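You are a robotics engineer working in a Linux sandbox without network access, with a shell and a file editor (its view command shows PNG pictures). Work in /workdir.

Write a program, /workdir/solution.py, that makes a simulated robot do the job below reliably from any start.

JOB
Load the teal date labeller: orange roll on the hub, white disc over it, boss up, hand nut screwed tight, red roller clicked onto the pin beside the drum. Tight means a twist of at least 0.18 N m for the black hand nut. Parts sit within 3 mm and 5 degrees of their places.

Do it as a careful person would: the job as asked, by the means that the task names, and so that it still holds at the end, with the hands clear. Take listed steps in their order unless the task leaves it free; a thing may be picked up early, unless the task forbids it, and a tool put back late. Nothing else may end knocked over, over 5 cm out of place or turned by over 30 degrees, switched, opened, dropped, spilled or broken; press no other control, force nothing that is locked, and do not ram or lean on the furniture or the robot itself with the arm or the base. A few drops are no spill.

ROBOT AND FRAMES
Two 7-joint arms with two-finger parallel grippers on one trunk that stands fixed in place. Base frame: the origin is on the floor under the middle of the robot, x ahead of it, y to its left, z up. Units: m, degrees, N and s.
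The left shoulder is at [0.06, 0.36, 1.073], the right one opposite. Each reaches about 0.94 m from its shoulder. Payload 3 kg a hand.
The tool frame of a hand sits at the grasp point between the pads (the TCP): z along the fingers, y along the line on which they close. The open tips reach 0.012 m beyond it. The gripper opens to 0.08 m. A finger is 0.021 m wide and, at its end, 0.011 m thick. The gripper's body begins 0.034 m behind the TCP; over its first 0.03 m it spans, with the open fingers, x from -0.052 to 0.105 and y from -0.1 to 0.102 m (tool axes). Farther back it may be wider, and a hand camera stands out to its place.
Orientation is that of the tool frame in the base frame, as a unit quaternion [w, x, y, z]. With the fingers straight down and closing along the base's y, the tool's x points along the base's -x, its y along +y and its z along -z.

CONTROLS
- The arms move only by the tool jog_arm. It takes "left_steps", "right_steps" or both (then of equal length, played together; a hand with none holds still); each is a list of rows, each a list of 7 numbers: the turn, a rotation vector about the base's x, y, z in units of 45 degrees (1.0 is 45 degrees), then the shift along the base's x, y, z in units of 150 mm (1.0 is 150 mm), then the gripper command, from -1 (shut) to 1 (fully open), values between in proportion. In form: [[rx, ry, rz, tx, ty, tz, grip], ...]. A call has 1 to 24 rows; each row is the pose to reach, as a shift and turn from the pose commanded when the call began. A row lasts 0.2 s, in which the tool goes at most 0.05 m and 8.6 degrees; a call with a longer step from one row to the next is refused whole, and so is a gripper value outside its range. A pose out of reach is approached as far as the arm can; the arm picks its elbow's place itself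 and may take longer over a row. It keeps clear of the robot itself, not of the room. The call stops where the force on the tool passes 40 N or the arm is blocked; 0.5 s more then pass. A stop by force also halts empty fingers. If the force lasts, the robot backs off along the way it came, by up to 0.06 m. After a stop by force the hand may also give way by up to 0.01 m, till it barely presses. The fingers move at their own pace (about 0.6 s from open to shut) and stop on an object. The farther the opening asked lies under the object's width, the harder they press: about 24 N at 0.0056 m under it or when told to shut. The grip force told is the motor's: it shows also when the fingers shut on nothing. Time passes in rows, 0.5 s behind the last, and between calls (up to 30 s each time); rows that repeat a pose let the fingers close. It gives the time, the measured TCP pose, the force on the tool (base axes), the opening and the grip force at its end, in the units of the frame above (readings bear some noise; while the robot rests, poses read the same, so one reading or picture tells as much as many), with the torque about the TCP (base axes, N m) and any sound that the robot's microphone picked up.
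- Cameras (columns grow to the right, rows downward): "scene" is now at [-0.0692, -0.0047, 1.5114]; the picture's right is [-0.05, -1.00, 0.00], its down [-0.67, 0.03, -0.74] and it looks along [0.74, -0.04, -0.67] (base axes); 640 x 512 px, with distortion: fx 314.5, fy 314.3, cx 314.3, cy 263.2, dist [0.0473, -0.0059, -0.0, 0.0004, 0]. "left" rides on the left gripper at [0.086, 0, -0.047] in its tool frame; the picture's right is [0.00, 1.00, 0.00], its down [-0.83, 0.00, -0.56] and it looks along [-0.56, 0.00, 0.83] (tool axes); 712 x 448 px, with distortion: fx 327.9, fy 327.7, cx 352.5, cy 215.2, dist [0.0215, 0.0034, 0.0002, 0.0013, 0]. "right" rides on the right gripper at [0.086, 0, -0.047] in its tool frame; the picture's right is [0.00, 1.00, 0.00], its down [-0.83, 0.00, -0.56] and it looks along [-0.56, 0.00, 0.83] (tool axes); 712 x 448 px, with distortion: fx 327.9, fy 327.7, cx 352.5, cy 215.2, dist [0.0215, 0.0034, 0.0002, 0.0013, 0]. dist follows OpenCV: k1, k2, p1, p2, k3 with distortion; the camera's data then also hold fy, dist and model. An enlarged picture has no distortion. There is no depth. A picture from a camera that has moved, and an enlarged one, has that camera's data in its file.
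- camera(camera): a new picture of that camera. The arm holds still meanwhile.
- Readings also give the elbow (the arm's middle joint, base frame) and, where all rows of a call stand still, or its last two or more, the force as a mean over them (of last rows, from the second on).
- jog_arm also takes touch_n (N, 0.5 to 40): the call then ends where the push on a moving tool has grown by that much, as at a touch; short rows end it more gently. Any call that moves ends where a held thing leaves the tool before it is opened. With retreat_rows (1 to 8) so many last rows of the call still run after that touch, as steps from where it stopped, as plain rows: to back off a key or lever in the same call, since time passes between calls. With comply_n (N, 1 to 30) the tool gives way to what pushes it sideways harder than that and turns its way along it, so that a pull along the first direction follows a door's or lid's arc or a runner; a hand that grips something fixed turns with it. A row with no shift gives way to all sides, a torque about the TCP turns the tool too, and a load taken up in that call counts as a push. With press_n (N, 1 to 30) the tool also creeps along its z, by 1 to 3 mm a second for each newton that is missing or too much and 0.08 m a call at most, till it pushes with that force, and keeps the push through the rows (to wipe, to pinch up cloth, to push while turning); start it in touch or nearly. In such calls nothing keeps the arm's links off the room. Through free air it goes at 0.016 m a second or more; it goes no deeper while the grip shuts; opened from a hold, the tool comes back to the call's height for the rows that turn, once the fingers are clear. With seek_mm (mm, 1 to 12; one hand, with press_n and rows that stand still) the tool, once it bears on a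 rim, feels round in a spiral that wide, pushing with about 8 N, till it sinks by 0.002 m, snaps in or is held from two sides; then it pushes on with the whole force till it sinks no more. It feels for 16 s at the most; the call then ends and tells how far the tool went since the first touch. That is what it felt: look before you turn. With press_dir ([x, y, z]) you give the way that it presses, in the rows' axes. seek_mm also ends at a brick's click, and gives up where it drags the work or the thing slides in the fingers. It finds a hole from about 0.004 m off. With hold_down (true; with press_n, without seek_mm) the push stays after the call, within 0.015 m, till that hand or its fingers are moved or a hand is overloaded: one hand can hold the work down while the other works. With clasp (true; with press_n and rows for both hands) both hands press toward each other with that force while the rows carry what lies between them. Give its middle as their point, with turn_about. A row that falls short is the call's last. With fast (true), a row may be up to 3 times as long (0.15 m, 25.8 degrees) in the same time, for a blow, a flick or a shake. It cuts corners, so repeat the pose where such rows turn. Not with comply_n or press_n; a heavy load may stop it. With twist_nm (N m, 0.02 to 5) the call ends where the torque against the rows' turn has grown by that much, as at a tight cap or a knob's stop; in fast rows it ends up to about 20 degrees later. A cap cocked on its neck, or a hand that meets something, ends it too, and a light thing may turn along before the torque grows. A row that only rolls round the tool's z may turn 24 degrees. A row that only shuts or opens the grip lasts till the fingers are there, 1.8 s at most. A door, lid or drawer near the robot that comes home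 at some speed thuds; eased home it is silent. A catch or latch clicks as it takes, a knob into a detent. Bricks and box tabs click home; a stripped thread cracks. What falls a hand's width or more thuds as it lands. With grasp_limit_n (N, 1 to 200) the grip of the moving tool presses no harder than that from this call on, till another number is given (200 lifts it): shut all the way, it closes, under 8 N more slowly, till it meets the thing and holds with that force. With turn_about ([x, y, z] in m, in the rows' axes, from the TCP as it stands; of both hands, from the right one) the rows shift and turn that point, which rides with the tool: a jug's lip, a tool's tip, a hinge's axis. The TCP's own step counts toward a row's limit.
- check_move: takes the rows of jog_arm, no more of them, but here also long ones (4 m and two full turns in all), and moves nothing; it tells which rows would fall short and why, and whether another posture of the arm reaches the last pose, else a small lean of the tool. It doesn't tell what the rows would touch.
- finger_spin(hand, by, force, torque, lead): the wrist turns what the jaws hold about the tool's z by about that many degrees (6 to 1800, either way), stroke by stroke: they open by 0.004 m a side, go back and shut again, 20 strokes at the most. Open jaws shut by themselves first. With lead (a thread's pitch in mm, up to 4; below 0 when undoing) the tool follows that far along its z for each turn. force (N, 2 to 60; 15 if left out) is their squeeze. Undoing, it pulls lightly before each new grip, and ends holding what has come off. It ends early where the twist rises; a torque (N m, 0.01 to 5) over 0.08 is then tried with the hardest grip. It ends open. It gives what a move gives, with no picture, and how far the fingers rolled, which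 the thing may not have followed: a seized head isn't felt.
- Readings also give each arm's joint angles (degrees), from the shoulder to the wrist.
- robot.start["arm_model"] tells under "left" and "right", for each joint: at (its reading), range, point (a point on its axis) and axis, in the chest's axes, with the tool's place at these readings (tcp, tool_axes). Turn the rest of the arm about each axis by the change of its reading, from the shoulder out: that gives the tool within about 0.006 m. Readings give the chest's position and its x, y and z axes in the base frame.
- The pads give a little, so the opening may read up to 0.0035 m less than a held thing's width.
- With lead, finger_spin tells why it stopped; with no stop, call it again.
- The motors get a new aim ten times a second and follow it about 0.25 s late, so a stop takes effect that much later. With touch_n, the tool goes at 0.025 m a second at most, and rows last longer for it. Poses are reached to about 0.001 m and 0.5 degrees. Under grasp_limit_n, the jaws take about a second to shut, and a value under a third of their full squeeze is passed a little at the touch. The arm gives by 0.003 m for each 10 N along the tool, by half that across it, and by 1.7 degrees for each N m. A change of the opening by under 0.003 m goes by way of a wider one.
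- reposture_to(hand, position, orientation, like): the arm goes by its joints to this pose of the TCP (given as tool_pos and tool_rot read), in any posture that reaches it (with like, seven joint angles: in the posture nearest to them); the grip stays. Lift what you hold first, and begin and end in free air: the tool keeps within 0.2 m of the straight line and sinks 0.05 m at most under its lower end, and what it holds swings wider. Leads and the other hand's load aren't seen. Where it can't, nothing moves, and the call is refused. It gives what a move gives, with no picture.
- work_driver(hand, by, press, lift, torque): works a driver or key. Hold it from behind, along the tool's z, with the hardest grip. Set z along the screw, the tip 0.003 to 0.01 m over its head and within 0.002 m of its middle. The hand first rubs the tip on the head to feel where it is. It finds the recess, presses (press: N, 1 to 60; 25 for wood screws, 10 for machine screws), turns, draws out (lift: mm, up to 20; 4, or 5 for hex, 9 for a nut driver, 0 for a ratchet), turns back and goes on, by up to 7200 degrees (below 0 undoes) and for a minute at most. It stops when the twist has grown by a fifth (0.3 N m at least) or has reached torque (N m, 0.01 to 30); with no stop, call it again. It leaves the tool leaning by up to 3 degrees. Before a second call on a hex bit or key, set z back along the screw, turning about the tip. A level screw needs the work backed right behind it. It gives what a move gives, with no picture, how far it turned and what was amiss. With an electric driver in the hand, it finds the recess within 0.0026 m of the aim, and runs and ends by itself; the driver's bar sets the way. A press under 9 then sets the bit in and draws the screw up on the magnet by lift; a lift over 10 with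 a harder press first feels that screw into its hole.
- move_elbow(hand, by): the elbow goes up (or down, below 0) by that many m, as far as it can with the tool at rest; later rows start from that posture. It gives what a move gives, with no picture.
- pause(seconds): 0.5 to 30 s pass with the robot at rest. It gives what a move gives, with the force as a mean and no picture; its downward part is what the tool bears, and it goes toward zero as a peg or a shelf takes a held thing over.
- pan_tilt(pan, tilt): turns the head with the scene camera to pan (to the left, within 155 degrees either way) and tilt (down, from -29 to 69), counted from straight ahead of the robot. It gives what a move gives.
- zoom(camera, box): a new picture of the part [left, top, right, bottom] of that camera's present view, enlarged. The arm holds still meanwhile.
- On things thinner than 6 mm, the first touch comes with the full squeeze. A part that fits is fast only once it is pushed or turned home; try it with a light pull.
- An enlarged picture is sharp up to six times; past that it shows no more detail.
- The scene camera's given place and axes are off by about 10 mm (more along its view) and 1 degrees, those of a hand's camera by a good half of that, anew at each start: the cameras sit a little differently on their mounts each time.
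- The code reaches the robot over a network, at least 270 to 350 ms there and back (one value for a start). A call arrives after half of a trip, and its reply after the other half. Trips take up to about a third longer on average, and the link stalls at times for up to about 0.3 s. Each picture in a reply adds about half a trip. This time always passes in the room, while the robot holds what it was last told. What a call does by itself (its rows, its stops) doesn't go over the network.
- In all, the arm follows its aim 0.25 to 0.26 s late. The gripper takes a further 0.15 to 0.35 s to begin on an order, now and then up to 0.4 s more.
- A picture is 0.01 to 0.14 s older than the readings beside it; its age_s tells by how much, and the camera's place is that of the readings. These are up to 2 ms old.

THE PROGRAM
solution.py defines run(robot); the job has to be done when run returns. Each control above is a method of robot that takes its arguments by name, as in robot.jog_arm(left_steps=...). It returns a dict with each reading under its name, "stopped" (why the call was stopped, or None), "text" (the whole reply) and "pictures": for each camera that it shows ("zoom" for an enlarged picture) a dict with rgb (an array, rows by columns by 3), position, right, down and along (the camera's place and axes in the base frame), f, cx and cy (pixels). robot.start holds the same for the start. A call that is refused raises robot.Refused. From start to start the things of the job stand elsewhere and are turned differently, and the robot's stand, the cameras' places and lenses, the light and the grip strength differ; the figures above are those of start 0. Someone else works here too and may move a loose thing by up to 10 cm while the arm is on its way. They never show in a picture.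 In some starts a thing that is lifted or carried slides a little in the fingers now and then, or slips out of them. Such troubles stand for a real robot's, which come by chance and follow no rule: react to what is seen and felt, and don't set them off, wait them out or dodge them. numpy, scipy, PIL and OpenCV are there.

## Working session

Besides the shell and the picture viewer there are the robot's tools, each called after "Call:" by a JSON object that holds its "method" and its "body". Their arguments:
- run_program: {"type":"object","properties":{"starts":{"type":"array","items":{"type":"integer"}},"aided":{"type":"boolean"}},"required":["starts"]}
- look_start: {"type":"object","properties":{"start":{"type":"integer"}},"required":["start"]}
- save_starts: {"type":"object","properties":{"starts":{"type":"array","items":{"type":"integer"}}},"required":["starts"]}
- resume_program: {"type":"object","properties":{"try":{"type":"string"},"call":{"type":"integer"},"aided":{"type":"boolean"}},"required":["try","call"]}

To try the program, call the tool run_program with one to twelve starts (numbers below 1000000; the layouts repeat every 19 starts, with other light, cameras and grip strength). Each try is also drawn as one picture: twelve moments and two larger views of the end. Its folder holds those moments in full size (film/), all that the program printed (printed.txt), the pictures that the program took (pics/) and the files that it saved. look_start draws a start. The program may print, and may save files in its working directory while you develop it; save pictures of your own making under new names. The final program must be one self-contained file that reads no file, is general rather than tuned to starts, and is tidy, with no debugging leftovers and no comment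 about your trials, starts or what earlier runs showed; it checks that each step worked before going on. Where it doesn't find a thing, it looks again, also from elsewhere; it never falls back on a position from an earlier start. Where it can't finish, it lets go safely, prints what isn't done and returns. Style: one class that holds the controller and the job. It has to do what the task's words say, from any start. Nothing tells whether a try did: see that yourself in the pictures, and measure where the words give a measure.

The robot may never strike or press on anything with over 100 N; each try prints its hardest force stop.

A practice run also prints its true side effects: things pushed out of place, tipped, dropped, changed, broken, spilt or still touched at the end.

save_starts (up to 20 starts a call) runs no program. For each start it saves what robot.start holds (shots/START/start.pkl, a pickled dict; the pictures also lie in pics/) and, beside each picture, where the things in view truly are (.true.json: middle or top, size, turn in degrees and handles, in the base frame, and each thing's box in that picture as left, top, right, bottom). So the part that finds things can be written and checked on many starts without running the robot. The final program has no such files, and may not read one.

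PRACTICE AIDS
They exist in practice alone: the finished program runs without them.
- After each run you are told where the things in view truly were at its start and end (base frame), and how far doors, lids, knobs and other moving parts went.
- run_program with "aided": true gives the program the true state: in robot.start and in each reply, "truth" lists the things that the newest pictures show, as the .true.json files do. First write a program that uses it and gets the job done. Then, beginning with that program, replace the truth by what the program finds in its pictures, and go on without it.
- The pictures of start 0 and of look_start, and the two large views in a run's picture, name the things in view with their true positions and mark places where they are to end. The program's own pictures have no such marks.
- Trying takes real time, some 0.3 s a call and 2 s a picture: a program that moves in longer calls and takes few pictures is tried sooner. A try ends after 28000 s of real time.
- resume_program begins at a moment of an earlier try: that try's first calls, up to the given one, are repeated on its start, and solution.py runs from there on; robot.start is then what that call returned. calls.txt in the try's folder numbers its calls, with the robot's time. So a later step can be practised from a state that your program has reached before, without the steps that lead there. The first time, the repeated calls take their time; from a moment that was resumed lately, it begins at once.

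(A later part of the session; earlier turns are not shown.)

```bash
cd /workdir && sed -n 330,700p src/main.py
```

```text
        self.travel(hand, raised(goal, LOOK))
        self.move(hand, raised(goal, 0.015), step=0.015)
        self.move(hand, raised(goal, -0.005), step=0.003, touch_n=3)
        self.poses[name], self.load = self.tool(hand) @ self.load.grip, None
        self.release(hand, PARTS[name].gap)

    def release(self, hand, gap):
        self.set_gap(hand, min(gap, self.readings[hand + '_finger_gap'] + 0.012))
        self.rise(hand)

    def tighten(self):
        """Screw the nut down stroke by stroke until the twist is there, and see that it is down on the disc."""
        gap, grip = PARTS['nut'].width + 0.012, self.grip('nut', 0)
        hand, first, last = self.sweep(grip, gap)
        self.travel(hand, raised(self.aim(self.seat('nut'), grip, first), LOOK), gap=gap)
        if not self.follow_labeller(self.look(hand)):
            self.search('labeller')
            raise RuntimeError('the labeller is no longer where it was')
        start = raised(self.aim(self.seat('nut'), grip, first), 0.001)
        self.settle(hand, raised(start, 0.026), within=0.001)
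        if not self.move(hand, start, touch_n=5):
            self.rise(hand)
            raise RuntimeError('the fingers met something beside the nut')
        twists = []
        for _ in range(int((THREAD_RUN / THREAD_PITCH + 2) * 360 / (first - last))):
            twists += self.stroke(hand, start, last, gap)
            if self.is_tight(twists):
                break
        self.rise(hand)
        view = self.look(hand)
        self.follow_labeller(view)
        pose = self.track(view, 'nut', self.seat('nut'), 0.003, height_play=0.004)
        if pose is None or pose[2, 3] > self.seat('nut')[2, 3] + 0.002:
            raise RuntimeError('the nut is not down on the disc')
        self.poses['nut'] = pose
        if not self.is_tight(twists):
            raise RuntimeError('the fingers slip before the twist is reached')

    def stroke(self, hand, start, last, gap):
        """Turn the nut clockwise up to the last heading: briskly while it runs free, then in small steps.

        Gives the twist felt after each of those steps.
        """
        self.move(hand, start, spin=22)
        self.settle(hand, start, within=0.001)
        if abs(self.set_gap(hand, 0) - PARTS['nut'].width) > 0.004:
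            self.release(hand, gap)
            raise RuntimeError('the nut is not between the fingers')
        here, twists = self.tool(hand), []
        angles = np.arange(12, heading(here) - last + 1, 12)
        if self.jog(hand, [raised(here, -THREAD_PITCH * angle / 360) @ frame(rz=angle) for angle in angles],
                    twist_nm=0.1)['stopped']:
            for _ in range(int((heading(self.tool(hand)) - last) / 4)):
                twists.append(self.jog(hand, [self.tool(hand) @ frame(rz=4)])[hand + '_wrist_torque'][2])
                if self.is_tight(twists):
                    break
        self.set_gap(hand, gap)
        return twists

    @staticmethod
    def is_tight(twists):
        """Whether the latest twists exceed the one asked for, by a margin that covers their noise."""
        return any(sum(twists[-count:]) / count > TIGHT + margin for count, margin in ((3, 0.07), (12, 0.025)))

    def feel_table_height(self, hand):
        """Touch the tip of the stud with a fingertip: the pictures leave the height a little open."""
        tip = PARTS['nut'].tip
        stance = self.stance(hand, self.poses['labeller'] @ frame(*PARTS['nut'].seat[:2], tip),
                             frame(y=0.0055, z=TIPS) @ DOWN, 0, 0.02, margin=-0.002)
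        if stance is None:
            return
        self.travel(hand, raised(stance.tool, 0.02), gap=0)
        self.settle(hand, raised(stance.tool, 0.008), within=0.001)
        if not self.move(hand, raised(stance.tool, -0.006), step=0.001, touch_n=2):
            self.table = self.tool(hand)[2, 3] - TIPS - tip
        self.rise(hand)
        self.set_gap(hand, 0.08)

    # ------------------------------------------------------------------ planning

    @staticmethod
    def grip(name, lean):
        """An upright part's pose in the frame of a hand whose fingers lean outward by that angle."""
        dip = TIPS * (np.cos(np.radians(lean)) - 1) + 0.0105 * abs(np.sin(np.radians(lean)))
        return inv(frame(z=PARTS[name].grasp + dip) @ DOWN @ frame(ry=-lean))

    @staticmethod
    def aim(place, grip, yaw):
        """The pose of a hand with that heading that has its part upright at the place."""
        return frame(*place[:3, 3], rz=yaw - heading(inv(grip))) @ inv(grip)

    @staticmethod
    def bearing(hand, point):
        """The direction from the hand's shoulder to a point."""
        x, y = (point - SHOULDERS[hand])[:2]
        return np.degrees(np.arctan2(y, x))

    @staticmethod
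    def spare_reach(hand, tool):
        """By how much the arm could still stretch at this pose."""
        wrist = apply(tool, [0, 0, -0.207]) - SHOULDERS[hand]
        along = wrist @ tool[:3, 2]
        return 0.719 - np.hypot(along, norm(wrist - along * tool[:3, 2]) - 0.088)

    def drawn_in(self, hand, tool, extra=0.0):
        """The pose moved toward the shoulder until it is in easy reach, and by extra more."""
        outward = frame(rz=self.bearing(hand, tool[:3, 3]))[:3, 0]
        for back in np.arange(0, 0.5, 0.005):
            if self.spare_reach(hand, frame(*-back * outward) @ tool) > 0.008:
                break
        return frame(*-(back + extra) * outward) @ tool

    def distance(self, points, ignore=()):
        """How near these points come to any known thing, up to 0.05 m."""
        least = 0.05
        for name, pose in self.poses.items():
            local = apply(inv(pose), points)
            for piece in MODELS[name]:
                if name not in ignore and piece.planes is not None:
                    near = local[((local > piece.points.min(0) - least) & (local < piece.points.max(0) + least)).all(1)]
                    least = (near @ piece.planes[:, :3].T + piece.planes[:, 3]).max(1).min(initial=least)
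        return least

    def clearance(self, tool, gap, ignore=(), load=None):
        """How near a hand at this pose comes to things and, with its body, to the table."""
        finger = skin((-0.0105, 0, -0.034), (0.0105, 0.011, TIPS), 0.005)
        finger[:, 1] = gap / 2 + finger[:, 1] * np.interp(finger[:, 2], (-0.034, TIPS), (2.5, 1))
        carried = [apply(load.grip, piece.points) for piece in MODELS[load.name]] if load else []
        points = apply(tool, np.vstack([HAND_BODY, finger, finger * [1, -1, 1], *carried]))
        return min(self.distance(points, ignore), points[:len(HAND_BODY), 2].min() - self.table)

    def stance(self, hand, place, grip, gap, lift, ignore=(), margin=0.003):
        """The best heading for a hand that comes down to have its part at the place: its pose and cost, or None."""
        options = []
        for twist in range(-100, 101, 10):
            tool = self.aim(place, grip, self.bearing(hand, place[:3, 3]) + twist)
            spare = min(self.spare_reach(hand, raised(tool, z)) for z in (0, lift))
            if spare > 0.002:
                room = min(self.clearance(raised(tool, z), gap, ignore) for z in (0, lift / 2, lift))
                if room > margin:
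                    cost = abs(twist) / 150 + (max(0.02 - room, 0) / 0.01) ** 2 + max(0.03 - spare, 0) / 0.03
                    options.append(Record(tool=tool, cost=cost))
        return min(options, key=lambda option: option.cost, default=None)

    def plan(self, name):
        """The hand and grip with which to take a part, and the hand that will put it on."""
        part, options = PARTS[name], []
        for lean in (0, 7, 14, 21, 28):
            grip = self.grip(name, lean)
            for hand in SHOULDERS:
                take = self.stance(hand, self.poses[name], grip, part.gap, LOOK, [name])
                if take:
                    put = self.stance(hand, self.seat(name, loose=True), grip, part.width + 0.012,
                                      self.entry(name) + 0.014, [name])
                    other = next(other for other in SHOULDERS if other != hand)
                    options.append((take.cost + lean / 10 + (put.cost if put else 10), hand, grip,
                                    hand if put else other))
        if not options:
            raise RuntimeError(f'no hand can get at the {name}')
        return min(options, key=lambda option: option[0])[1:]

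    def sweep(self, grip, gap):
        """The hand for the nut, and the headings between which it can turn there freely."""
        seat, options = self.seat('nut'), []
        for hand in SHOULDERS:
            spare = self.spare_reach(hand, raised(self.aim(seat, grip, 0), 0.03))
            yaws = self.bearing(hand, seat[:3, 3]) + np.arange(-100, 101, 10)
            room = [min(self.clearance(raised(self.aim(seat, grip, yaw), z), gap, self.fitted) for z in (0, LOOK))
                    for yaw in yaws]
            for last, first in itertools.combinations(range(len(yaws)), 2):
                if spare > 0.002 and 2 <= first - last <= 15 and min(room[last:first + 1]) > 0.01:
                    merit = first - last + min(spare, 0.06) / 0.01 - abs(first + last - 20) / 10
                    options.append((merit, hand, yaws[first], yaws[last]))
        if not options:
            raise RuntimeError('no hand has room to turn the nut')
        return max(options)[1:]

    def bare_spot(self, onward):
        """The pose in which the hand stands its part on the nearest clear and bare piece of the table."""
        name, hand = self.load.name, self.load.hand
        steps = np.arange(-0.3, 0.3, 0.02)
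        places = self.poses['labeller'][:3, 3] + grid(steps, steps, [0])
        corners = apply(self.poses['labeller'], MODELS['labeller'][0].points)
        places = places[Delaunay(np.vstack([corners, *self.stands])[:, :2]).find_simplex(places[:, :2]) >= 0]
        around = lathe([(r, 0) for r in range(5, 66, 6)])
        for place in places[np.argsort(norm(places - self.tool(hand)[:3, 3], axis=1))]:
            seen = self.sample(self.overview.rgb, self.project(
                self.overview, apply(inv(self.overview.camera), place + around))[None])[0]
            if seen.min() < 0.5 or np.ptp(seen, axis=1).max() > 0.15 or self.distance(place + around) < 0.005:
                continue
            if self.spare_reach(onward, self.aim(frame(*place), self.grip(name, 0), 0)) > 0.03:
                stance = self.stance(hand, frame(*place), self.load.grip, PARTS[name].gap, LOOK, margin=0.008)
                if stance:
                    return stance.tool
        raise RuntimeError(f'there is no free place for the {name}')

    # ------------------------------------------------------------------ moving

    def tool(self, hand):
        pose = frame(*self.readings[hand + '_tool_pos'])
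        pose[:3, :3] = Rotation.from_quat(np.roll(self.readings[hand + '_tool_rot'], -1)).as_matrix()
        return pose

    @staticmethod
    def between(start, end, step, spin=7.5):
        """Poses along the straight way, with the wrist turning through headings it can take."""
        swing = heading(end) - heading(start)
        tilt = turn(frame(rz=swing) @ start, end)
        spin = spin if norm(tilt) < 3 else 7.5
        count = int(np.ceil(max(norm(end[:3, 3] - start[:3, 3]) / step, (abs(swing) + norm(tilt)) / spin, 1)))
        poses = []
        for share in np.arange(1, count + 1) / count:
            pose = frame(rz=swing * (share - 1)) @ frame(0, 0, 0, *tilt * share) @ frame(rz=swing) @ start
            pose[:3, 3] = start[:3, 3] + share * (end[:3, 3] - start[:3, 3])
            poses.append(pose)
        return poses

    def jog(self, hand, poses, **options):
        """One call of jog_arm through these poses. Raises if the held part is lost on the way."""
        here = self.tool(hand)
        rows = [[*turn(here, pose) / 45, *(pose[:3, 3] - here[:3, 3]) / 0.15, self.opening[hand] / 0.04 - 1]
                for pose in poses]
        reply = self.robot.jog_arm(**{hand + '_steps': np.array(rows).tolist()}, **options)
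        self.readings.update(reply)
        if self.load and self.load.hand == hand and reply[hand + '_finger_gap'] < PARTS[self.load.name].width - 0.006:
            name, self.load = self.load.name, None
            raise RuntimeError(f'the {name} slipped out of the fingers')
        return reply

    def move(self, hand, goal, step=0.04, spin=7.5, **options):
        """Go straight to a pose; False if the hand was stopped on the way."""
        for _ in range(8):
            poses = self.between(self.tool(hand), goal, step, spin)
            if self.jog(hand, poses[:22], **options)['stopped']:
                return False
            if len(poses) <= 22:
                break
        return True

    def settle(self, hand, goal, within=0.0006):
        """Go to a pose nearby and work off the play of the joints."""
        for _ in range(5):
            here = self.tool(hand)
            if norm(here[:3, 3] - goal[:3, 3]) < within and norm(turn(here, goal)) < 0.8:
                return
            if not self.move(hand, goal, step=0.012):
                raise RuntimeError('the hand was stopped')
        if norm(self.tool(hand)[:3, 3] - goal[:3, 3]) > 0.003:
            raise RuntimeError('the hand does not get to its place')

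    def set_gap(self, hand, gap):
        """Open or shut the fingers; gives the opening that they reach."""
        self.opening[hand] = gap
        return self.jog(hand, [self.tool(hand)] * 2)[hand + '_finger_gap']

    def rise(self, hand):
        self.move(hand, raised(self.tool(hand), LOOK), step=0.015)

    def park(self, hand):
        if norm(self.tool(hand)[:3, 3] - PARKED[hand][:3, 3]) > 0.02:
            self.follow_route(hand, PARKED[hand])

    def travel(self, hand, goal, gap=None):
        """Bring one hand to a pose in free air, the other one being out of the way."""
        for other in SHOULDERS:
            if other != hand:
                self.park(other)
        if gap is not None and gap != self.opening[hand]:
            self.set_gap(hand, gap)
        self.follow_route(hand, goal)

    def follow_route(self, hand, goal):
        """Take the lowest way to a pose on which the hand and its load keep clear of everything."""
        start, gap = self.tool(hand), self.readings[hand + '_finger_gap']
        load = self.load if self.load and self.load.hand == hand else None
        wanted = min(0.015 if load else 0.03, *(self.clearance(end, gap, load=load) - 0.001 for end in (start, goal)))
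        routes = []
        for height, back in itertools.product((0.0, 0.125, 0.15, OVERVIEW), (0.0, 0.04, 0.08)):
            level = max(self.table + height, min(max(start[2, 3], goal[2, 3]), self.table + OVERVIEW))
            route = [self.drawn_in(hand, raised(end, max(level - end[2, 3], 0)), back) for end in (start, goal)] + [goal]
            room = min(self.clearance(pose, gap, load=load)
                       for a, b in zip([start] + route, route) for pose in self.between(a, b, 0.015))
            routes.append((room, route))
            if room >= wanted:
                break
        room, route = max(routes, key=lambda option: option[0])
        if room < min(wanted, 0.003):
            raise RuntimeError('there is no clear way for the hand')
        for pose in route:
            if len(self.between(self.tool(hand), pose, 0.004, 1.5)) > 1:
                if not self.move(hand, pose, step=0.02 if load else 0.04):
                    raise RuntimeError('the hand was stopped on its way')

    # ------------------------------------------------------------------ looking

    @staticmethod
    def camera_pose(shot):
        pose = frame(*shot['position'])
        pose[:3, :3] = Rotation.from_matrix(np.c_[shot['right'], shot['down'], shot['along']]).as_matrix()
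        return pose

    def look(self, camera):
        """A new picture of a camera's whole view, free of distortion."""
        rows, columns = self.robot.start['pictures'][camera]['rgb'].shape[:2]
        shot = self.robot.zoom(camera=camera, box=[0, 0, columns, rows])['pictures']['zoom']
        if camera == 'scene':
            return self.as_view(shot, self.camera_pose(shot))
        tool = self.tool(camera)
        return self.as_view(shot, tool @ self.mounts[camera], camera, self.readings[camera + '_finger_gap'], tool)

    def look_from_above(self, hand, point, twist=0, lean=0, back=0.12, aside=0.0):
        """A view of a point on the table from a height at which the hand clears everything."""
        tool = (frame(*point[:2], self.table + OVERVIEW, rz=self.bearing(hand, point) + twist)
                @ frame(-back, -aside) @ DOWN @ frame(ry=-lean))
        self.travel(hand, self.drawn_in(hand, tool), gap=None if self.load else 0.08)
        return self.look(hand)

    def find_from_head(self):
        """A view of the head camera that shows the labeller."""
        pan, tilt = self.robot.start['head pan, tilt']
        for turn_by in (0, -25, 25, -50, 50):
            if turn_by:
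                self.readings.update(self.robot.pan_tilt(pan=pan + turn_by, tilt=tilt))
            view = self.look('scene')
            if self.footprint(view, TEAL, 0.024) is not None:
                return view
        raise RuntimeError('the labeller is not to be seen')

    def view_labeller(self, hand, guess):
        """Views of the labeller from all sides, each with the pose that it suggests."""
        views = []
        for twist, lean, back, aside in ((0, 0, 0.10, 0), (-70, 0, 0.02, 0.06), (0, 22, 0.19, 0.06),
                                         (70, 0, 0.02, -0.06), (0, -18, 0.03, -0.06)):
            view = self.look_from_above(hand, guess[:3, 3], twist, lean, back, aside)
            view.labeller = self.sight_labeller(view, (0.01, 0.01, 0.015, 1, 1, 5))
            if view.labeller is not None:
                guess = view.labeller
                views.append(view)
        if len(views) < 4:
            raise RuntimeError(f'the {hand} camera does not see the labeller well')
        return views

    def calibrate(self, views, table_play):
        """Find the labeller's pose and the camera's mount that explain all these views."""
        x, y = np.mean([view.labeller[:2, 3] for view in views], axis=0)
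        pose, share = self.fit(views, 'labeller', frame(x, y, self.table, rz=heading(views[-1].labeller)),
                               (0.02, 0.02, table_play, 0, 0, 5, 0.01, 0.01, 0.015, 1.5, 1.5, 1.5),
                               (0.018, 0.012, 0.008, 0.004, 0.002, 0.0012))
        if share < 0.7:
            raise RuntimeError('the views of the labeller do not agree')
        self.poses['labeller'], self.table = pose, pose[2, 3]
        self.mounts[views[0].hand] = inv(views[0].tool) @ views[0].camera

    def map_crate(self, scene, labeller_seen, views):
        """Place the crate, which the hands must keep clear of, from the head's view and then from a hand's."""
        pose = self.footprint(scene, BLUE, 0.17)
        if pose is not None:
            pose = frame(*self.poses['labeller'][:3, 3] - labeller_seen[:3, 3]) @ pose
            pose[2, 3] = self.table
            fits = [self.fit(views, 'crate walls', pose @ frame(rz=quarter), (0.02, 0.02, 0, 0, 0, 4),
                             (0.05, 0.03, 0.015, 0.008)) for quarter in (0, 90)]
            self.poses['crate'] = max(fits, key=lambda fit: fit[1])[0]

    def search(self, name, only_hand=None):
        """Look over the table, from one place after another, until that thing is found."""
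        middle = self.poses['labeller'][:3, 3]
        last_seen = self.poses[name][:3, 3] if name in self.poses else middle
        places = [((last_seen + middle) / 2, 0), (last_seen, 40), (middle + [0, 0.18, 0], -30),
                  (middle + [0, -0.15, 0], 30), (middle + [-0.12, 0, 0], 0), (middle + [0.1, 0, 0], -60),
                  (middle + [0.1, 0, 0], 60)]
        for point, twist in places:
```

```bash
cd /workdir && sed -n 700,1100p src/main.py; cat src/debug.py; cat dev.sh
```

```text
        for point, twist in places:
            hand = only_hand or min(SHOULDERS, key=lambda hand: norm(point - SHOULDERS[hand]))
            self.overview = self.look_from_above(hand, point, twist)
            if name in self.take_stock(self.overview):
                return
        raise RuntimeError(f'the {name} is not to be seen')

    def take_stock(self, view):
        """Update the places of the labeller and of the loose parts; gives the names of those seen."""
        seen = []
        if self.follow_labeller(view) or self.follow_labeller(view, self.sight_labeller(view, (0.01, 0.01, 0, 0, 0, 5))):
            seen.append('labeller')
        for name in PARTS:
            if name not in self.fitted and not (self.load and self.load.name == name):
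                pose = self.find_part(view, name)
                if pose is not None:
                    self.poses[name] = pose
                    self.stands.append(pose[:3, 3])
                    seen.append(name)
        return seen

    def follow_labeller(self, view, guess=None):
        """Measure the labeller anew near its known pose, or near a guess; tell whether it is there."""
        known = self.poses['labeller']
        pose, share = self.fit([view], 'labeller', known if guess is None else guess,
                               (0.002, 0.002, 0, 0, 0, 1.5), (0.005, 0.0025, 0.0012))
        if share < SURE:
            return False
        for name in self.fitted + ['labeller']:
            self.poses[name] = pose @ inv(known) @ self.poses[name]
        return True

    def find_part(self, view, name):
        """The pose of a loose part anywhere in the view, or None."""
        found = [self.place_part(view, name, frame(x, y, self.table), 0.008 if name == 'disc' else 0.024)
                 for x, y in self.spots(view, name)]
        pose, share = max(found, key=lambda option: option[1], default=(None, 0))
        return pose if share > SURE + 0.1 else None

    def track(self, view, name, near, spread, height_play=0.0007):
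        """The pose of a part that should be about there, or None."""
        pose, share = self.place_part(view, name, near, spread, height_play)
        return pose if share > SURE else None

    def place_part(self, view, name, near, spread, height_play=0.0007):
        """The pose within spread of this one that best fits the view, with the share of its outline that is seen."""
        step = max(0.001, spread / 12)
        steps = np.arange(-spread, spread + step / 2, step)
        spins = (0, 11, 22, 34) if name == 'nut' else (0,)
        score, pose = self.scan(view, name, [near @ frame(rz=spin) for spin in spins], grid(steps, steps, [0]), step)
        if score < 0.4:
            return pose, 0
        return self.fit([view], name, pose, (0.003, 0.003, height_play, 0, 0, 10 * (name == 'nut')),
                        (0.003, 0.002, 0.001))

    def measure_load(self, view):
        """Measure how the held part lies in the fingers, which it may have slid in."""
        name, tool = self.load.name, view.tool
        play = (0.002, 0.0005, 0.002, 1, 3, 10 * (name == 'nut'))
        pose, share = self.fit([view], name, tool @ self.load.grip, play, (0.002, 0.001), tool)
        if share < 0.8:
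            tilts = [tool @ frame(ry=tilt) @ self.load.grip @ frame(rz=spin) for tilt in range(-30, 31, 5)
                     for spin in ((0, 15, 30) if name == 'nut' else (0,))]
            shifts = grid(np.arange(-0.012, 0.0121, 0.001), [0], np.arange(-0.008, 0.0161, 0.001)) @ tool[:3, :3].T
            slid = self.fit([view], name, self.scan(view, name, tilts, shifts, 0.001)[1], play, (0.002, 0.001), tool)
            if slid[1] > max(share + 0.05, SURE + 0.05):
                pose, share = slid
        if share < 0.5:
            raise RuntimeError(f'the {name} cannot be made out between the fingers')
        self.load.grip = inv(tool) @ pose

    def spots(self, view, name):
        """Places on the table round the labeller that stand out the way this part does, best first."""
        contrast, radius, height = PARTS[name].spot
        steps = np.arange(-0.42, 0.42, 0.002)
        places = self.poses['labeller'][:3, 3] + grid(steps, steps, [height]).reshape(len(steps), -1, 3)
        top = self.sample(view.rgb - 1, self.project(view, apply(inv(view.camera), places))) @ contrast
        top = cv2.GaussianBlur(top, (0, 0), radius / 0.004)
        around = [np.roll(top, (round(x), round(y)), (0, 1))
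                  for x, y, _ in lathe([(2000 * radius, 0)], sides=12) / 0.002]
        stand_out = top - np.sort(around, axis=0)[-4]
        peaks = (stand_out == cv2.dilate(stand_out, np.ones((9, 9)))) & (stand_out > 0.05)
        return places[peaks][np.argsort(-stand_out[peaks])][:16, :2]

    def patch(self, view, colour):
        """The outline pixels of the largest nearby patch in the labeller's teal or the crate's blue, if any."""
        r, g, b = cv2.GaussianBlur(view.rgb, (0, 0), 1.0).transpose(2, 0, 1)
        if colour is TEAL:
            mask, farthest = (g - r > 0.22 * g + 0.02) & (b > 0.7 * g) & (b < 1.15 * g), 1.0
        else:
            mask, farthest = (b - g > 0.2 * b + 0.02) & (g > 0.9 * r), 1.5
        mask = cv2.morphologyEx(mask.astype(np.uint8), cv2.MORPH_CLOSE, np.ones((5, 5), np.uint8))
        shapes = cv2.findContours(mask, cv2.RETR_EXTERNAL, cv2.CHAIN_APPROX_SIMPLE)[0]
        for shape in sorted(shapes, key=cv2.contourArea, reverse=True):
            if (cv2.contourArea(shape) > (0.04 * view.f) ** 2
                    and norm(self.on_plane(view, shape.mean(0), self.table)[0, :2]) < farthest):
                return cv2.convexHull(shape)[:, 0].astype(float)
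        return None

    def footprint(self, view, colour, height):
        """The pose of the upright box of that colour and height, its long side along x, if it is in view."""
        pixels = self.patch(view, colour)
        if pixels is None:
            return None
        low, high = (self.on_plane(view, pixels, self.table + z)[:, :2].astype(np.float32) for z in (0, height))
        area, both = cv2.intersectConvexConvex(1000 * low, 1000 * high)
        if area < 2500:
            return None
        (x, y), (length, width), angle = cv2.minAreaRect(both)
        return frame(x / 1000, y / 1000, self.table, rz=angle + 90 * (length < width))

    def sight_labeller(self, view, play):
        """The labeller's pose from its colour and outline in one view, or None."""
        rough = self.footprint(view, TEAL, 0.024)
        if rough is None:
            return None
        fits = [self.fit([view], 'labeller', rough @ frame(rz=half), play, (0.012, 0.008, 0.004, 0.002, 0.001))
                for half in (0, 180)]
        pose, share = max(fits, key=lambda fit: fit[1])
        return pose if share > SURE else None

    # ------------------------------------------------------------------ outlines in pictures

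    @staticmethod
    def as_view(shot, camera, hand=None, gap=0.08, tool=None):
        """A picture, balanced so that the table is white, with the pose of its camera."""
        rgb = shot['rgb'].astype(np.float32)
        pixels = rgb[::4, ::4].reshape(-1, 3)
        grey = pixels[np.ptp(pixels, axis=1) <= 0.3 * pixels.max(1)]
        level = grey.mean(1)
        white = np.median(grey[level >= np.median(level)], axis=0) if len(grey) else 128
        return Record(rgb=rgb / np.maximum(white, 20), f=shot['f'], centre=np.array([shot['cx'], shot['cy']]),
                      camera=camera, hand=hand, gap=gap, tool=tool, slopes={})

    @staticmethod
    def project(view, points):
        """Pixels of points given in the camera's frame."""
        return view.f * points[..., :2] / np.maximum(points[..., 2:], 1e-3) + view.centre

    @staticmethod
    def on_plane(view, pixels, height):
        """Where the rays through these pixels meet a level plane."""
        rays = np.c_[(pixels - view.centre) / view.f, np.ones(len(pixels))] @ view.camera[:3, :3].T
        return view.camera[:3, 3] + rays * (height - view.camera[2, 3]) / np.minimum(rays[:, 2:], -1e-3)

    @staticmethod
    def sample(image, pixels):
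        return cv2.remap(image, pixels.astype(np.float32), None, cv2.INTER_LINEAR)

    def steps(self, view, pixels, normals, contrast, blur=0.0):
        """By how much the weighted colour drops along the normals at these pixels, and changes across them."""
        blur = round(max(blur, 1.2), 1)
        if blur not in view.slopes:
            smooth = cv2.GaussianBlur(view.rgb, (0, 0), blur) * (2.5 * blur / 8)
            view.slopes[blur] = [cv2.Sobel(smooth, -1, 1, 0), cv2.Sobel(smooth, -1, 0, 1)]
        right, down = (self.sample(image, pixels) for image in view.slopes[blur])
        x, y = normals[..., :1], normals[..., 1:]
        drop, sideways = (np.where(contrast.any(-1), (slope * contrast).sum(-1), np.sqrt((slope ** 2).mean(-1)))
                          for slope in (-right * x - down * y, right * y - down * x))
        return drop, abs(sideways)

    @staticmethod
    def screened(points, eye, planes, beyond=False):
        """Which points a convex piece hides from the eye; with beyond, also those seen against it."""
        room = -(points @ planes[:, :3].T + planes[:, 3] + 0.0002)
        rate = (eye - points) @ planes[:, :3].T
        limit = room / np.where(abs(rate) < 1e-12, 1e-12, rate)
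        return np.where(rate < 0, limit, -1 if beyond else 0).max(1) < np.where(rate >= 0, limit, 1).min(1)

    @staticmethod
    def fingers(gap):
        """The two fingers as convex pieces in the tool's frame."""
        tip = grid([-0.012, 0.012], [gap / 2 - 0.002, gap / 2 + 0.013], [0.013])
        root = grid([-0.014, 0.014], [gap / 2 - 0.002, gap / 2 + 0.034], [-0.05])
        return [solid(np.vstack([tip, root]) * [1, side, 1]) for side in (1, -1)]

    def outline(self, view, name, pose):
        """The visible edge points of a thing (in its own frame), their outward normals and contrasts."""
        to_camera = inv(view.camera) @ pose
        eye = inv(to_camera)[:3, 3]
        screens = [(inv(place) @ pose, piece) for other, place in self.poses.items() if other != name
                   for piece in MODELS[other]]
        if view.hand:
            screens += [(inv(view.tool) @ pose, piece) for piece in self.fingers(view.gap)]
        if self.load and self.load.hand == view.hand and self.load.name != name:
            screens += [(inv(view.tool @ self.load.grip) @ pose, piece) for piece in MODELS[self.load.name]]
        edges = []
        for piece in MODELS[name]:
            if piece.contrast is None or piece.facing * (eye[2] - piece.points[0, 2]) < 0:
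                continue
            seen = apply(to_camera, piece.points)
            seen = Rotation.align_vectors([0, 0, 1], seen.mean(0))[0].apply(seen)
            flat = self.project(view, seen)
            loop = cv2.convexHull(flat.astype(np.float32), returnPoints=False)[:, 0]
            loop = np.r_[loop, loop[0]]
            along = np.r_[0, np.cumsum(norm(np.diff(flat[loop], axis=0), axis=1))]
            marks = np.linspace(0, along[-1], int(np.clip(along[-1] / 3, 24, 240)), endpoint=False)
            points, ahead, behind = (np.stack([np.interp(marks + shift, along, piece.points[loop, k], period=along[-1])
                                               for k in range(3)], 1) for shift in (0, 1, -1))
            tangent = self.project(view, apply(to_camera, ahead)) - self.project(view, apply(to_camera, behind))
            normals = tangent[:, ::-1] * [1, -1] / np.maximum(norm(tangent, axis=1, keepdims=True), 1e-9)
            pixels = self.project(view, apply(to_camera, points))
            keep = ((pixels > 5) & (pixels < np.array(view.rgb.shape[1::-1]) - 6)).all(1)
            if piece.contrast is TEAL:  # seen edge-on, the plate's sides mirror the table
                sight = np.cross(points - eye, ahead - behind)
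                keep &= (points[:, 2] > 0.015) | (abs(sight[:, 2]) > 0.3 * norm(sight, axis=1))
            for other in MODELS[name]:
                if other is not piece and other.planes is not None:
                    keep[keep] = ~self.screened(points[keep], eye, other.planes, beyond=name == 'roller')
            for into, other in screens:
                if other.planes is not None:
                    keep[keep] = ~self.screened(apply(into, points[keep]), apply(into, eye), other.planes)
            edges.append(np.c_[points, normals, np.tile(piece.contrast, (len(points), 1))][keep])
        edges = np.vstack(edges)
        return edges[:, :3], edges[:, 3:5], edges[:, 5:]

    @staticmethod
    def scale(view, pose):
        """Pixels per metre at a thing's distance."""
        return view.f / max((inv(view.camera) @ pose)[2, 3], 0.08)

    def scan(self, view, name, poses, shifts, step):
        """The best of these poses, each moved by each of the shifts, with how well edges follow it."""
        best = (-1.0, poses[0])
        for pose in poses:
            points, normals, contrast = (part[::2] for part in self.outline(view, name, pose))
            if len(points) < 8:
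                continue
            pixels = self.project(view, apply(inv(view.camera), apply(pose, points) + shifts[:, None]))
            drop, sideways = self.steps(view, pixels, normals, contrast, 0.6 * step * self.scale(view, poses[0]))
            faint = 0.015 if name == 'disc' else 0.06
            scores = (np.maximum(drop - sideways, 0) / np.sqrt(drop ** 2 + sideways ** 2 + faint ** 2)).mean(1)
            if scores.max() > best[0]:
                best = (scores.max(), frame(*shifts[scores.argmax()]) @ pose)
        return best

    def match(self, view, name, pose, reach):
        """Edges of the picture within reach of the outline: its points, their normals, the edges' pixels."""
        points, normals, contrast = self.outline(view, name, pose)
        if not len(points):
            return points, normals, normals, 0
        pixels = self.project(view, apply(inv(view.camera) @ pose, points))
        span = np.ceil(max(reach * self.scale(view, pose), 1.5)) + 0.5
        offsets = np.arange(-span, span + 0.1, 0.5)
        across = pixels[:, None] + offsets[:, None] * normals[:, None]
        drop, sideways = self.steps(view, across, normals[:, None], contrast[:, None])
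        before, middle, after = drop[:, :-2], drop[:, 1:-1], drop[:, 2:]
        peaks = np.where((middle >= before) & (middle > after) & (middle > 1.5 * sideways[:, 1:-1]), middle, 0)
        chosen = np.arange(len(points)), (peaks * (1 - 0.5 * (offsets[1:-1] / span) ** 2)).argmax(1)
        bend = np.minimum(before - 2 * middle + after, -1e-9)
        offset = offsets[1:-1][chosen[1]] + 0.25 * ((before - after) / bend)[chosen]
        found = peaks[chosen] > (0.012 if name == 'disc' else 0.03)
        return points[found], normals[found], (pixels + offset[:, None] * normals)[found], len(points)

    def fit(self, views, name, pose, play, reaches, axes=np.eye(4)):
        """Refine a pose until its outline lies on the pictures' edges; also gives the share that does.

        play: how far it may shift along and turn about the given axes; six more values free
        the mount of the views' camera as well.
        """
        play = np.r_[play, np.zeros(12 - len(play))]
        free = np.flatnonzero(play)
        pivot = frame(*pose[:3, 3]) @ frame(0, 0, 0, *turn(np.eye(4), axes))
        cameras = [view.camera for view in views]
        change = np.zeros(12)

        def placed(change):
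            return pivot @ frame(*change[:6]) @ inv(pivot) @ pose

        def misses(change):
            thing, mount = placed(change), frame(*change[6:])
            return np.concatenate([
                ((self.project(view, apply(inv(camera @ mount) @ thing, points)) - pixels) * normals).sum(1)
                for view, camera, (points, normals, pixels, _) in zip(views, cameras, matches)])

        for reach in reaches:
            matches = [self.match(view, name, placed(change), reach) for view in views]
            soft = max(0.6, reach * self.scale(views[0], pose) / 5)
            for _ in range(4):
                miss = misses(change)
                rates = np.stack([misses(change + 1e-3 * play * (np.arange(12) == k)) - miss for k in free], 1) / 1e-3
                weighted = rates.T / (soft ** 2 + miss ** 2) / 10
                change[free] -= play[free] * np.linalg.solve(weighted @ rates + np.eye(len(free)),
                                                             weighted @ miss + change[free] / play[free])
            for view, camera in zip(views, cameras):
                view.camera = camera @ frame(*change[6:])
        close = abs(misses(change)) < max(1.2, 0.0006 * self.scale(views[0], pose))
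        return placed(change), close.sum() / max(sum(match[3] for match in matches), 24 * len(views))


def run(robot):
    LabellerJob(robot).run()


# ---- development wrapper ----
import pickle as _pk, traceback as _tb, time as _tm
np.set_printoptions(precision=4, suppress=True, linewidth=220)
import builtins as _bi
_F=open('debug.txt','w')
def print(*a):
    _bi.print(*a,file=_F,flush=True)
    if str(a[0]).startswith(('Not done','The labeller is loaded','CRASH')): _bi.print(*a)
def _d(T): return 'None' if T is None else f'{(T[:3,3]*1000).round(1)} yaw {heading(T):.1f} slant {slant(T):.1f}'
_N={'labeller':'date labeller','roll':'orange label roll','disc':'white guide disc','nut':'black hand nut','roller':'red ink roller','crate':'picking crate'}
class Dev(LabellerJob):
    def __init__(s,robot):
        super().__init__(robot); s.log=[]; s.truth={}; s.ncall=0; s.quiet=False
        for nm in ('jog_arm','zoom','pan_tilt','pause','check_move','camera'):
            def wrap(f,nm=nm):
                def g(**k):
                    r=f(**k); s.ncall+=1
                    for t in r.get('truth',[]) or []: s.truth[t['name']]=t
                    s.lastreply=r; return r
                return g
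            if not hasattr(s,'_R'): s._R=Record(start=robot.start,Refused=robot.Refused)
            setattr(s._R,nm,wrap(getattr(robot,nm)))
        s.robot=s._R
    def tr(s,name):
        t=s.truth.get(_N.get(name,'picking crate')); return '' if not t else f"truth {t['centre']} yaw {t.get('yaw')} tilt {t.get('tilt')} {t.get('foot_top_z')}"
    def jog(s,hand,poses,**o):
        try: return super().jog(hand,poses,**o)
        finally:
            r=s.readings; T=s.tool(hand); extra={k:v for k,v in s.lastreply.items() if k not in s.robot.start and 'mean' not in k and 'allow' not in k and k!='truth'}
            if not s.quiet or r['stopped'] or 'twist_nm' in o:
                print(f"   c{s.ncall} t{r['time']} {hand[0]} n{len(poses)} {o or ''} at {(T[:3,3]*1000).round(1)} yaw {heading(T):.0f} err {((T[:3,3]-poses[-1][:3,3])*1000).round(1)} {norm(turn(T,poses[-1])):.1f} F{r[hand+'_force']} T{r[hand+'_wrist_torque']} gap {r[hand+'_finger_gap']} {r[hand+'_grip_force']} {(r['stopped'] or '')[:70]} { {k:v for k,v in extra.items() if 'stopped' not in k} or ''}")
    def look(s,c):
        v=super().look(c)
        s.log.append(dict(cam=c,shot={k:s.lastreply['pictures']['zoom'][k] for k in ('rgb','f','cx','cy')},camera=v.camera.copy(),tool=v.tool,gap=v.gap,poses={k:p.copy() for k,p in s.poses.items()},load=s.load and dict(vars(s.load)),fitted=list(s.fitted),table=s.table,truth=dict(s.truth),call=s.ncall,mounts=dict(s.mounts),who=_tb.extract_stack()[-2].name))
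        print(f'  LOOK {len(s.log)-1} c{s.ncall} {c} {s.log[-1]["who"]}'); return v
    def fit(s,views,name,pose,play,*a,**k):
        r=super().fit(views,name,pose,play,*a,**k); who=_tb.extract_stack(limit=4)
        if 'find_part' not in [w.name for w in who] and 'sight_labeller' not in [w.name for w in who]:
            print(f'  fit {name} [{who[-2].name}] {_d(r[0])} share {r[1]:.2f} moved {((r[0][:3,3]-pose[:3,3])*1000).round(1)} {s.tr(name)}')
        return r
    def find_part(s,v,name):
        r=super().find_part(v,name); print('  find',name,_d(r),s.tr(name)); return r
    def measure_load(s,v):
        g=s.load.grip.copy(); super().measure_load(v); n=s.load.grip
        print('  LOAD',s.load.name,'change',((n[:3,3]-g[:3,3])*1000).round(1),turn(g,n).round(1),'now',(n[:3,3]*1000).round(1))
    def calibrate(s,v,table_play):
        super().calibrate(v,table_play); print('  table',round(s.table,4))
    def feel_table_height(s,h):
        super().feel_table_height(h); print('  felt table',round(s.table,4))
    def plan(s,name):
        t=_tm.time(); r=super().plan(name); print('  PLAN',name,r[0],'lean %.0f'%slant(r[1],DOWN),r[2],'%.1fs'%(_tm.time()-t)); return r
    def sweep(s,*a):
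        r=super().sweep(*a); print('  SWEEP',r); return r
    def stroke(s,*a,**k):
        s.quiet=True
        try:
            r=super().stroke(*a,**k)
            if r: print('  TWISTS',r)
            return r
        finally: s.quiet=False
def run(robot):
    j=Dev(robot); t=_tm.time()
    try: j.run()
    except Exception: print('CRASH',_tb.format_exc())
    finally:
        _pk.dump(j.log,open('log.pkl','wb')); print('real',round(_tm.time()-t),'cpu',round(_tm.process_time()),'calls',j.ncall,'sim',j.readings['time'])
#!/bin/sh
cat /workdir/src/main.py /workdir/src/debug.py > /workdir/solution.py; python3 -m py_compile /workdir/solution.py
```

```bash
cd /workdir && ls runs | tail -20; cat tmp/vt.py; cat tmp/sh.py; cat tmp/lg.sh; ls runs/014_start5; for s in 0 1 2 3 4 5 6 7 8 9 10 11; do echo "== $s"; grep -v '^ ' runs/014_start$s/printed.txt | cut -c1-150 | uniq -c | head -24; done
```

```text
011_start0
011_start2
012_start0
012_start2
013_start0
013_start1
013_start2
013_start4
014_start0
014_start1
014_start10
014_start11
014_start2
014_start3
014_start4
014_start5
014_start6
014_start7
014_start8
014_start9
import sys,pickle,time; sys.path.insert(0,'src'); sys.path.insert(0,'tmp')
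import importlib, main
from main import *
np.set_printoptions(precision=4, suppress=True, linewidth=200)
a=np.radians(34.22); NOM=np.eye(4); NOM[:3,:3]=np.array([[0,1,0],[-np.cos(a),0,-np.sin(a)],[-np.sin(a),0,np.cos(a)]]).T; NOM[:3,3]=[0.086,0,-0.047]
def job():
    j=LabellerJob.__new__(LabellerJob); j.poses={}; j.table=0.85; j.load=None; j.fitted=[]; return j
def shotcam(s):
    T=np.eye(4); T[:3,:3]=Rotation.from_matrix(np.array([s['right'],s['down'],s['along']]).T).as_matrix(); T[:3,3]=s['position']; return T
def mk(e,mount=NOM,gap=0.08):
    tag,h,pose,s=e
    if h=='scene': return LabellerJob.as_view(s,shotcam(s))
    T=np.eye(4); T[:3,:3]=pose[1].as_matrix(); T[:3,3]=pose[0]
    return LabellerJob.as_view(s,T@mount,h,gap,T)
def show(j,v,items,text=''):
    im=(np.clip(v.rgb[...,::-1]*0.65,0,1)**0.8*255).astype(np.uint8).copy()
    for name,pose in items:
        if pose is None: continue
        P,n,c=j.outline(v,name,pose)
        for u in j.project(v,apply(inv(v.camera)@pose,P)): cv2.circle(im,tuple(np.round(u).astype(int)),0,(0,255,255),-1)
    cv2.putText(im,text,(3,18),0,0.6,(0,255,0),2); return cv2.resize(im,(712,449))
def mont(ims,cols,sc=1,out='tmp/m.png'):
    ims=list(ims)
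    while len(ims)%cols: ims.append(ims[0]*0)
    cv2.imwrite(out,cv2.resize(np.vstack([np.hstack(ims[i:i+cols]) for i in range(0,len(ims),cols)]),None,fx=sc,fy=sc,interpolation=cv2.INTER_AREA))
def desc(T): return None if T is None else f'{(T[:3,3]*1000).round(1)} {turn(np.eye(4),T).round(1)}'
def replay(e):
    j=job(); j.poses={k:p.copy() for k,p in e['poses'].items()}; j.table=e['table']; j.fitted=list(e['fitted']); j.load=e['load'] and Record(**e['load']); j.mounts=e['mounts']
    v=LabellerJob.as_view(e['shot'],e['camera'].copy(),None if e['cam']=='scene' else e['cam'],e['gap'],e['tool'])
    return j,v
def rlog(run):
    import glob
    return pickle.load(open(glob.glob(f'runs/{run}*/log.pkl')[0],'rb'))
import sys; sys.path.insert(0,'tmp')
from vt import *
run,cols,sc=sys.argv[1],int(sys.argv[2]),float(sys.argv[3]); log=rlog(run); ims=[]
for a in sys.argv[4:]:
    raw=a.endswith('r'); i=int(a.rstrip('r')); e=log[i]; j,v=replay(e)
    items=list(j.poses.items())+([(j.load.name,v.tool@j.load.grip)] if j.load and v.hand==j.load.hand else [])
    ims.append(show(j,v,[] if raw else items,f"{i} {e['who']}"))
mont(ims,cols,sc)
#!/bin/sh
# usage: lg.sh run from to
f=$(ls runs/$1*/debug.txt 2>/dev/null || ls runs/$1*/printed.txt)
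sed -n "$2,$3p" $f | sed -e 's/ T\[[^]]*\]//' -e 's/stopped in row \([0-9]*\) (\w* hand):/STOP \1/' -e "s/'press_dir': \[0, 0, -1\]//" | cut -c1-${4:-190}
calls.txt
film
film.png
log.pkl
pics
printed.txt
solution.py
== 0
      1 Done: survey the table.
      4 The roll has not gone home; lifting it again.
      1 Trying to put the roll on the hub: the roll does not go onto its post.
      5 Trying to put the roll on the hub: there is no free place for the roll.
      6 Trying to clear the hands: there is no free place for the roll.
      1 Not done: put the roll on the hub; put the disc over the roll; put the nut on the stud; screw the nut tight; click the roller onto its pin
      1 real 174 cpu 7 calls 89 sim 146.3
== 1
      1 Done: survey the table.
      4 The roll has not gone home; lifting it again.
      1 Trying to put the roll on the hub: the roll does not go onto its post.
      5 Trying to put the roll on the hub: there is no free place for the roll.
      6 Trying to clear the hands: there is no free place for the roll.
      1 Not done: put the roll on the hub; put the disc over the roll; put the nut on the stud; screw the nut tight; click the roller onto its pin
      1 real 183 cpu 7 calls 83 sim 136.8
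== 2
      1 Done: survey the table.
      4 The roll has not gone home; lifting it again.
      1 Trying to put the roll on the hub: the roll does not go onto its post.
      5 Trying to put the roll on the hub: there is no free place for the roll.
      6 Trying to clear the hands: there is no free place for the roll.
      1 Not done: put the roll on the hub; put the disc over the roll; put the nut on the stud; screw the nut tight; click the roller onto its pin
      1 real 173 cpu 8 calls 84 sim 140.9
== 3
      1 Done: survey the table.
      1 Trying to put the roll on the hub: the roll is no longer where it was.
      4 The roll has not gone home; lifting it again.
      1 Trying to put the roll on the hub: the roll does not go onto its post.
      4 Trying to put the roll on the hub: there is no free place for the roll.
      6 Trying to clear the hands: there is no free place for the roll.
      1 Not done: put the roll on the hub; put the disc over the roll; put the nut on the stud; screw the nut tight; click the roller onto its pin
      1 real 170 cpu 9 calls 86 sim 143.0
== 4
      1 Done: survey the table.
      1 The roll has not gone home; lifting it again.
      1 Trying to put the roll on the hub: the roll cannot be lined up with its post.
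      4 The roll has not gone home; lifting it again.
      1 Trying to put the roll on the hub: the roll does not go onto its post.
      4 Trying to put the roll on the hub: there is no free place for the roll.
      6 Trying to clear the hands: there is no free place for the roll.
      1 Not done: put the roll on the hub; put the disc over the roll; put the nut on the stud; screw the nut tight; click the roller onto its pin
      1 real 247 cpu 12 calls 128 sim 204.0
== 5
      1 Done: survey the table.
      1 Trying to put the roll on the hub: the roll is no longer where it was.
      1 Trying to put the roll on the hub: the roll cannot be lined up with its post.
      3 Trying to put the roll on the hub: the roll slipped out of the fingers.
      1 Trying to put the roll on the hub: no hand can get at the roll.
      1 Done: clear the hands.
      1 Not done: put the roll on the hub; put the disc over the roll; put the nut on the stud; screw the nut tight; click the roller onto its pin
      1 real 336 cpu 25 calls 166 sim 294.1
== 6
      1 Done: survey the table.
      1 Trying to put the roll on the hub: the roll slipped out of the fingers.
      4 The roll has not gone home; lifting it again.
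      1 Trying to put the roll on the hub: the roll does not go onto its post.
      1 Trying to put the roll on the hub: the roll slipped out of the fingers.
      3 Trying to put the roll on the hub: the roll is not to be seen.
      1 Done: clear the hands.
      1 Not done: put the roll on the hub; put the disc over the roll; put the nut on the stud; screw the nut tight; click the roller onto its pin
      1 real 298 cpu 29 calls 151 sim 270.1
== 7
      6 Trying to survey the table: the left camera does not see the labeller well.
      1 Done: clear the hands.
      1 Not done: survey the table; put the roll on the hub; put the disc over the roll; put the nut on the stud; screw the nut tight; click the roller onto i
      1 real 173 cpu 5 calls 74 sim 148.8
== 8
      1 Done: survey the table.
      4 The roll has not gone home; lifting it again.
      1 Trying to put the roll on the hub: the roll does not go onto its post.
      5 Trying to put the roll on the hub: there is no free place for the roll.
      6 Trying to clear the hands: there is no free place for the roll.
      1 Not done: put the roll on the hub; put the disc over the roll; put the nut on the stud; screw the nut tight; click the roller onto its pin
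      1 real 172 cpu 7 calls 84 sim 139.7
== 9
      1 Done: survey the table.
      1 Trying to put the roll on the hub: the roll is no longer where it was.
      4 The roll has not gone home; lifting it again.
      1 Trying to put the roll on the hub: the roll does not go onto its post.
      4 The roll has not gone home; lifting it again.
      1 Trying to put the roll on the hub: the roll does not go onto its post.
      3 Trying to put the roll on the hub: there is no free place for the roll.
      6 Trying to clear the hands: there is no free place for the roll.
      1 Not done: put the roll on the hub; put the disc over the roll; put the nut on the stud; screw the nut tight; click the roller onto its pin
      1 real 259 cpu 14 calls 145 sim 224.5
== 10
      1 Done: survey the table.
      4 The roll has not gone home; lifting it again.
      1 Trying to put the roll on the hub: the roll does not go onto its post.
      5 Trying to put the roll on the hub: there is no free place for the roll.
      6 Trying to clear the hands: there is no free place for the roll.
      1 Not done: put the roll on the hub; put the disc over the roll; put the nut on the stud; screw the nut tight; click the roller onto its pin
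      1 real 189 cpu 7 calls 92 sim 146.0
== 11
      1 Done: survey the table.
      4 The roll has not gone home; lifting it again.
      1 Trying to put the roll on the hub: the roll does not go onto its post.
      5 Trying to put the roll on the hub: there is no free place for the roll.
      6 Trying to clear the hands: there is no free place for the roll.
      1 Not done: put the roll on the hub; put the disc over the roll; put the nut on the stud; screw the nut tight; click the roller onto its pin
      1 real 138 cpu 6 calls 67 sim 106.7
```

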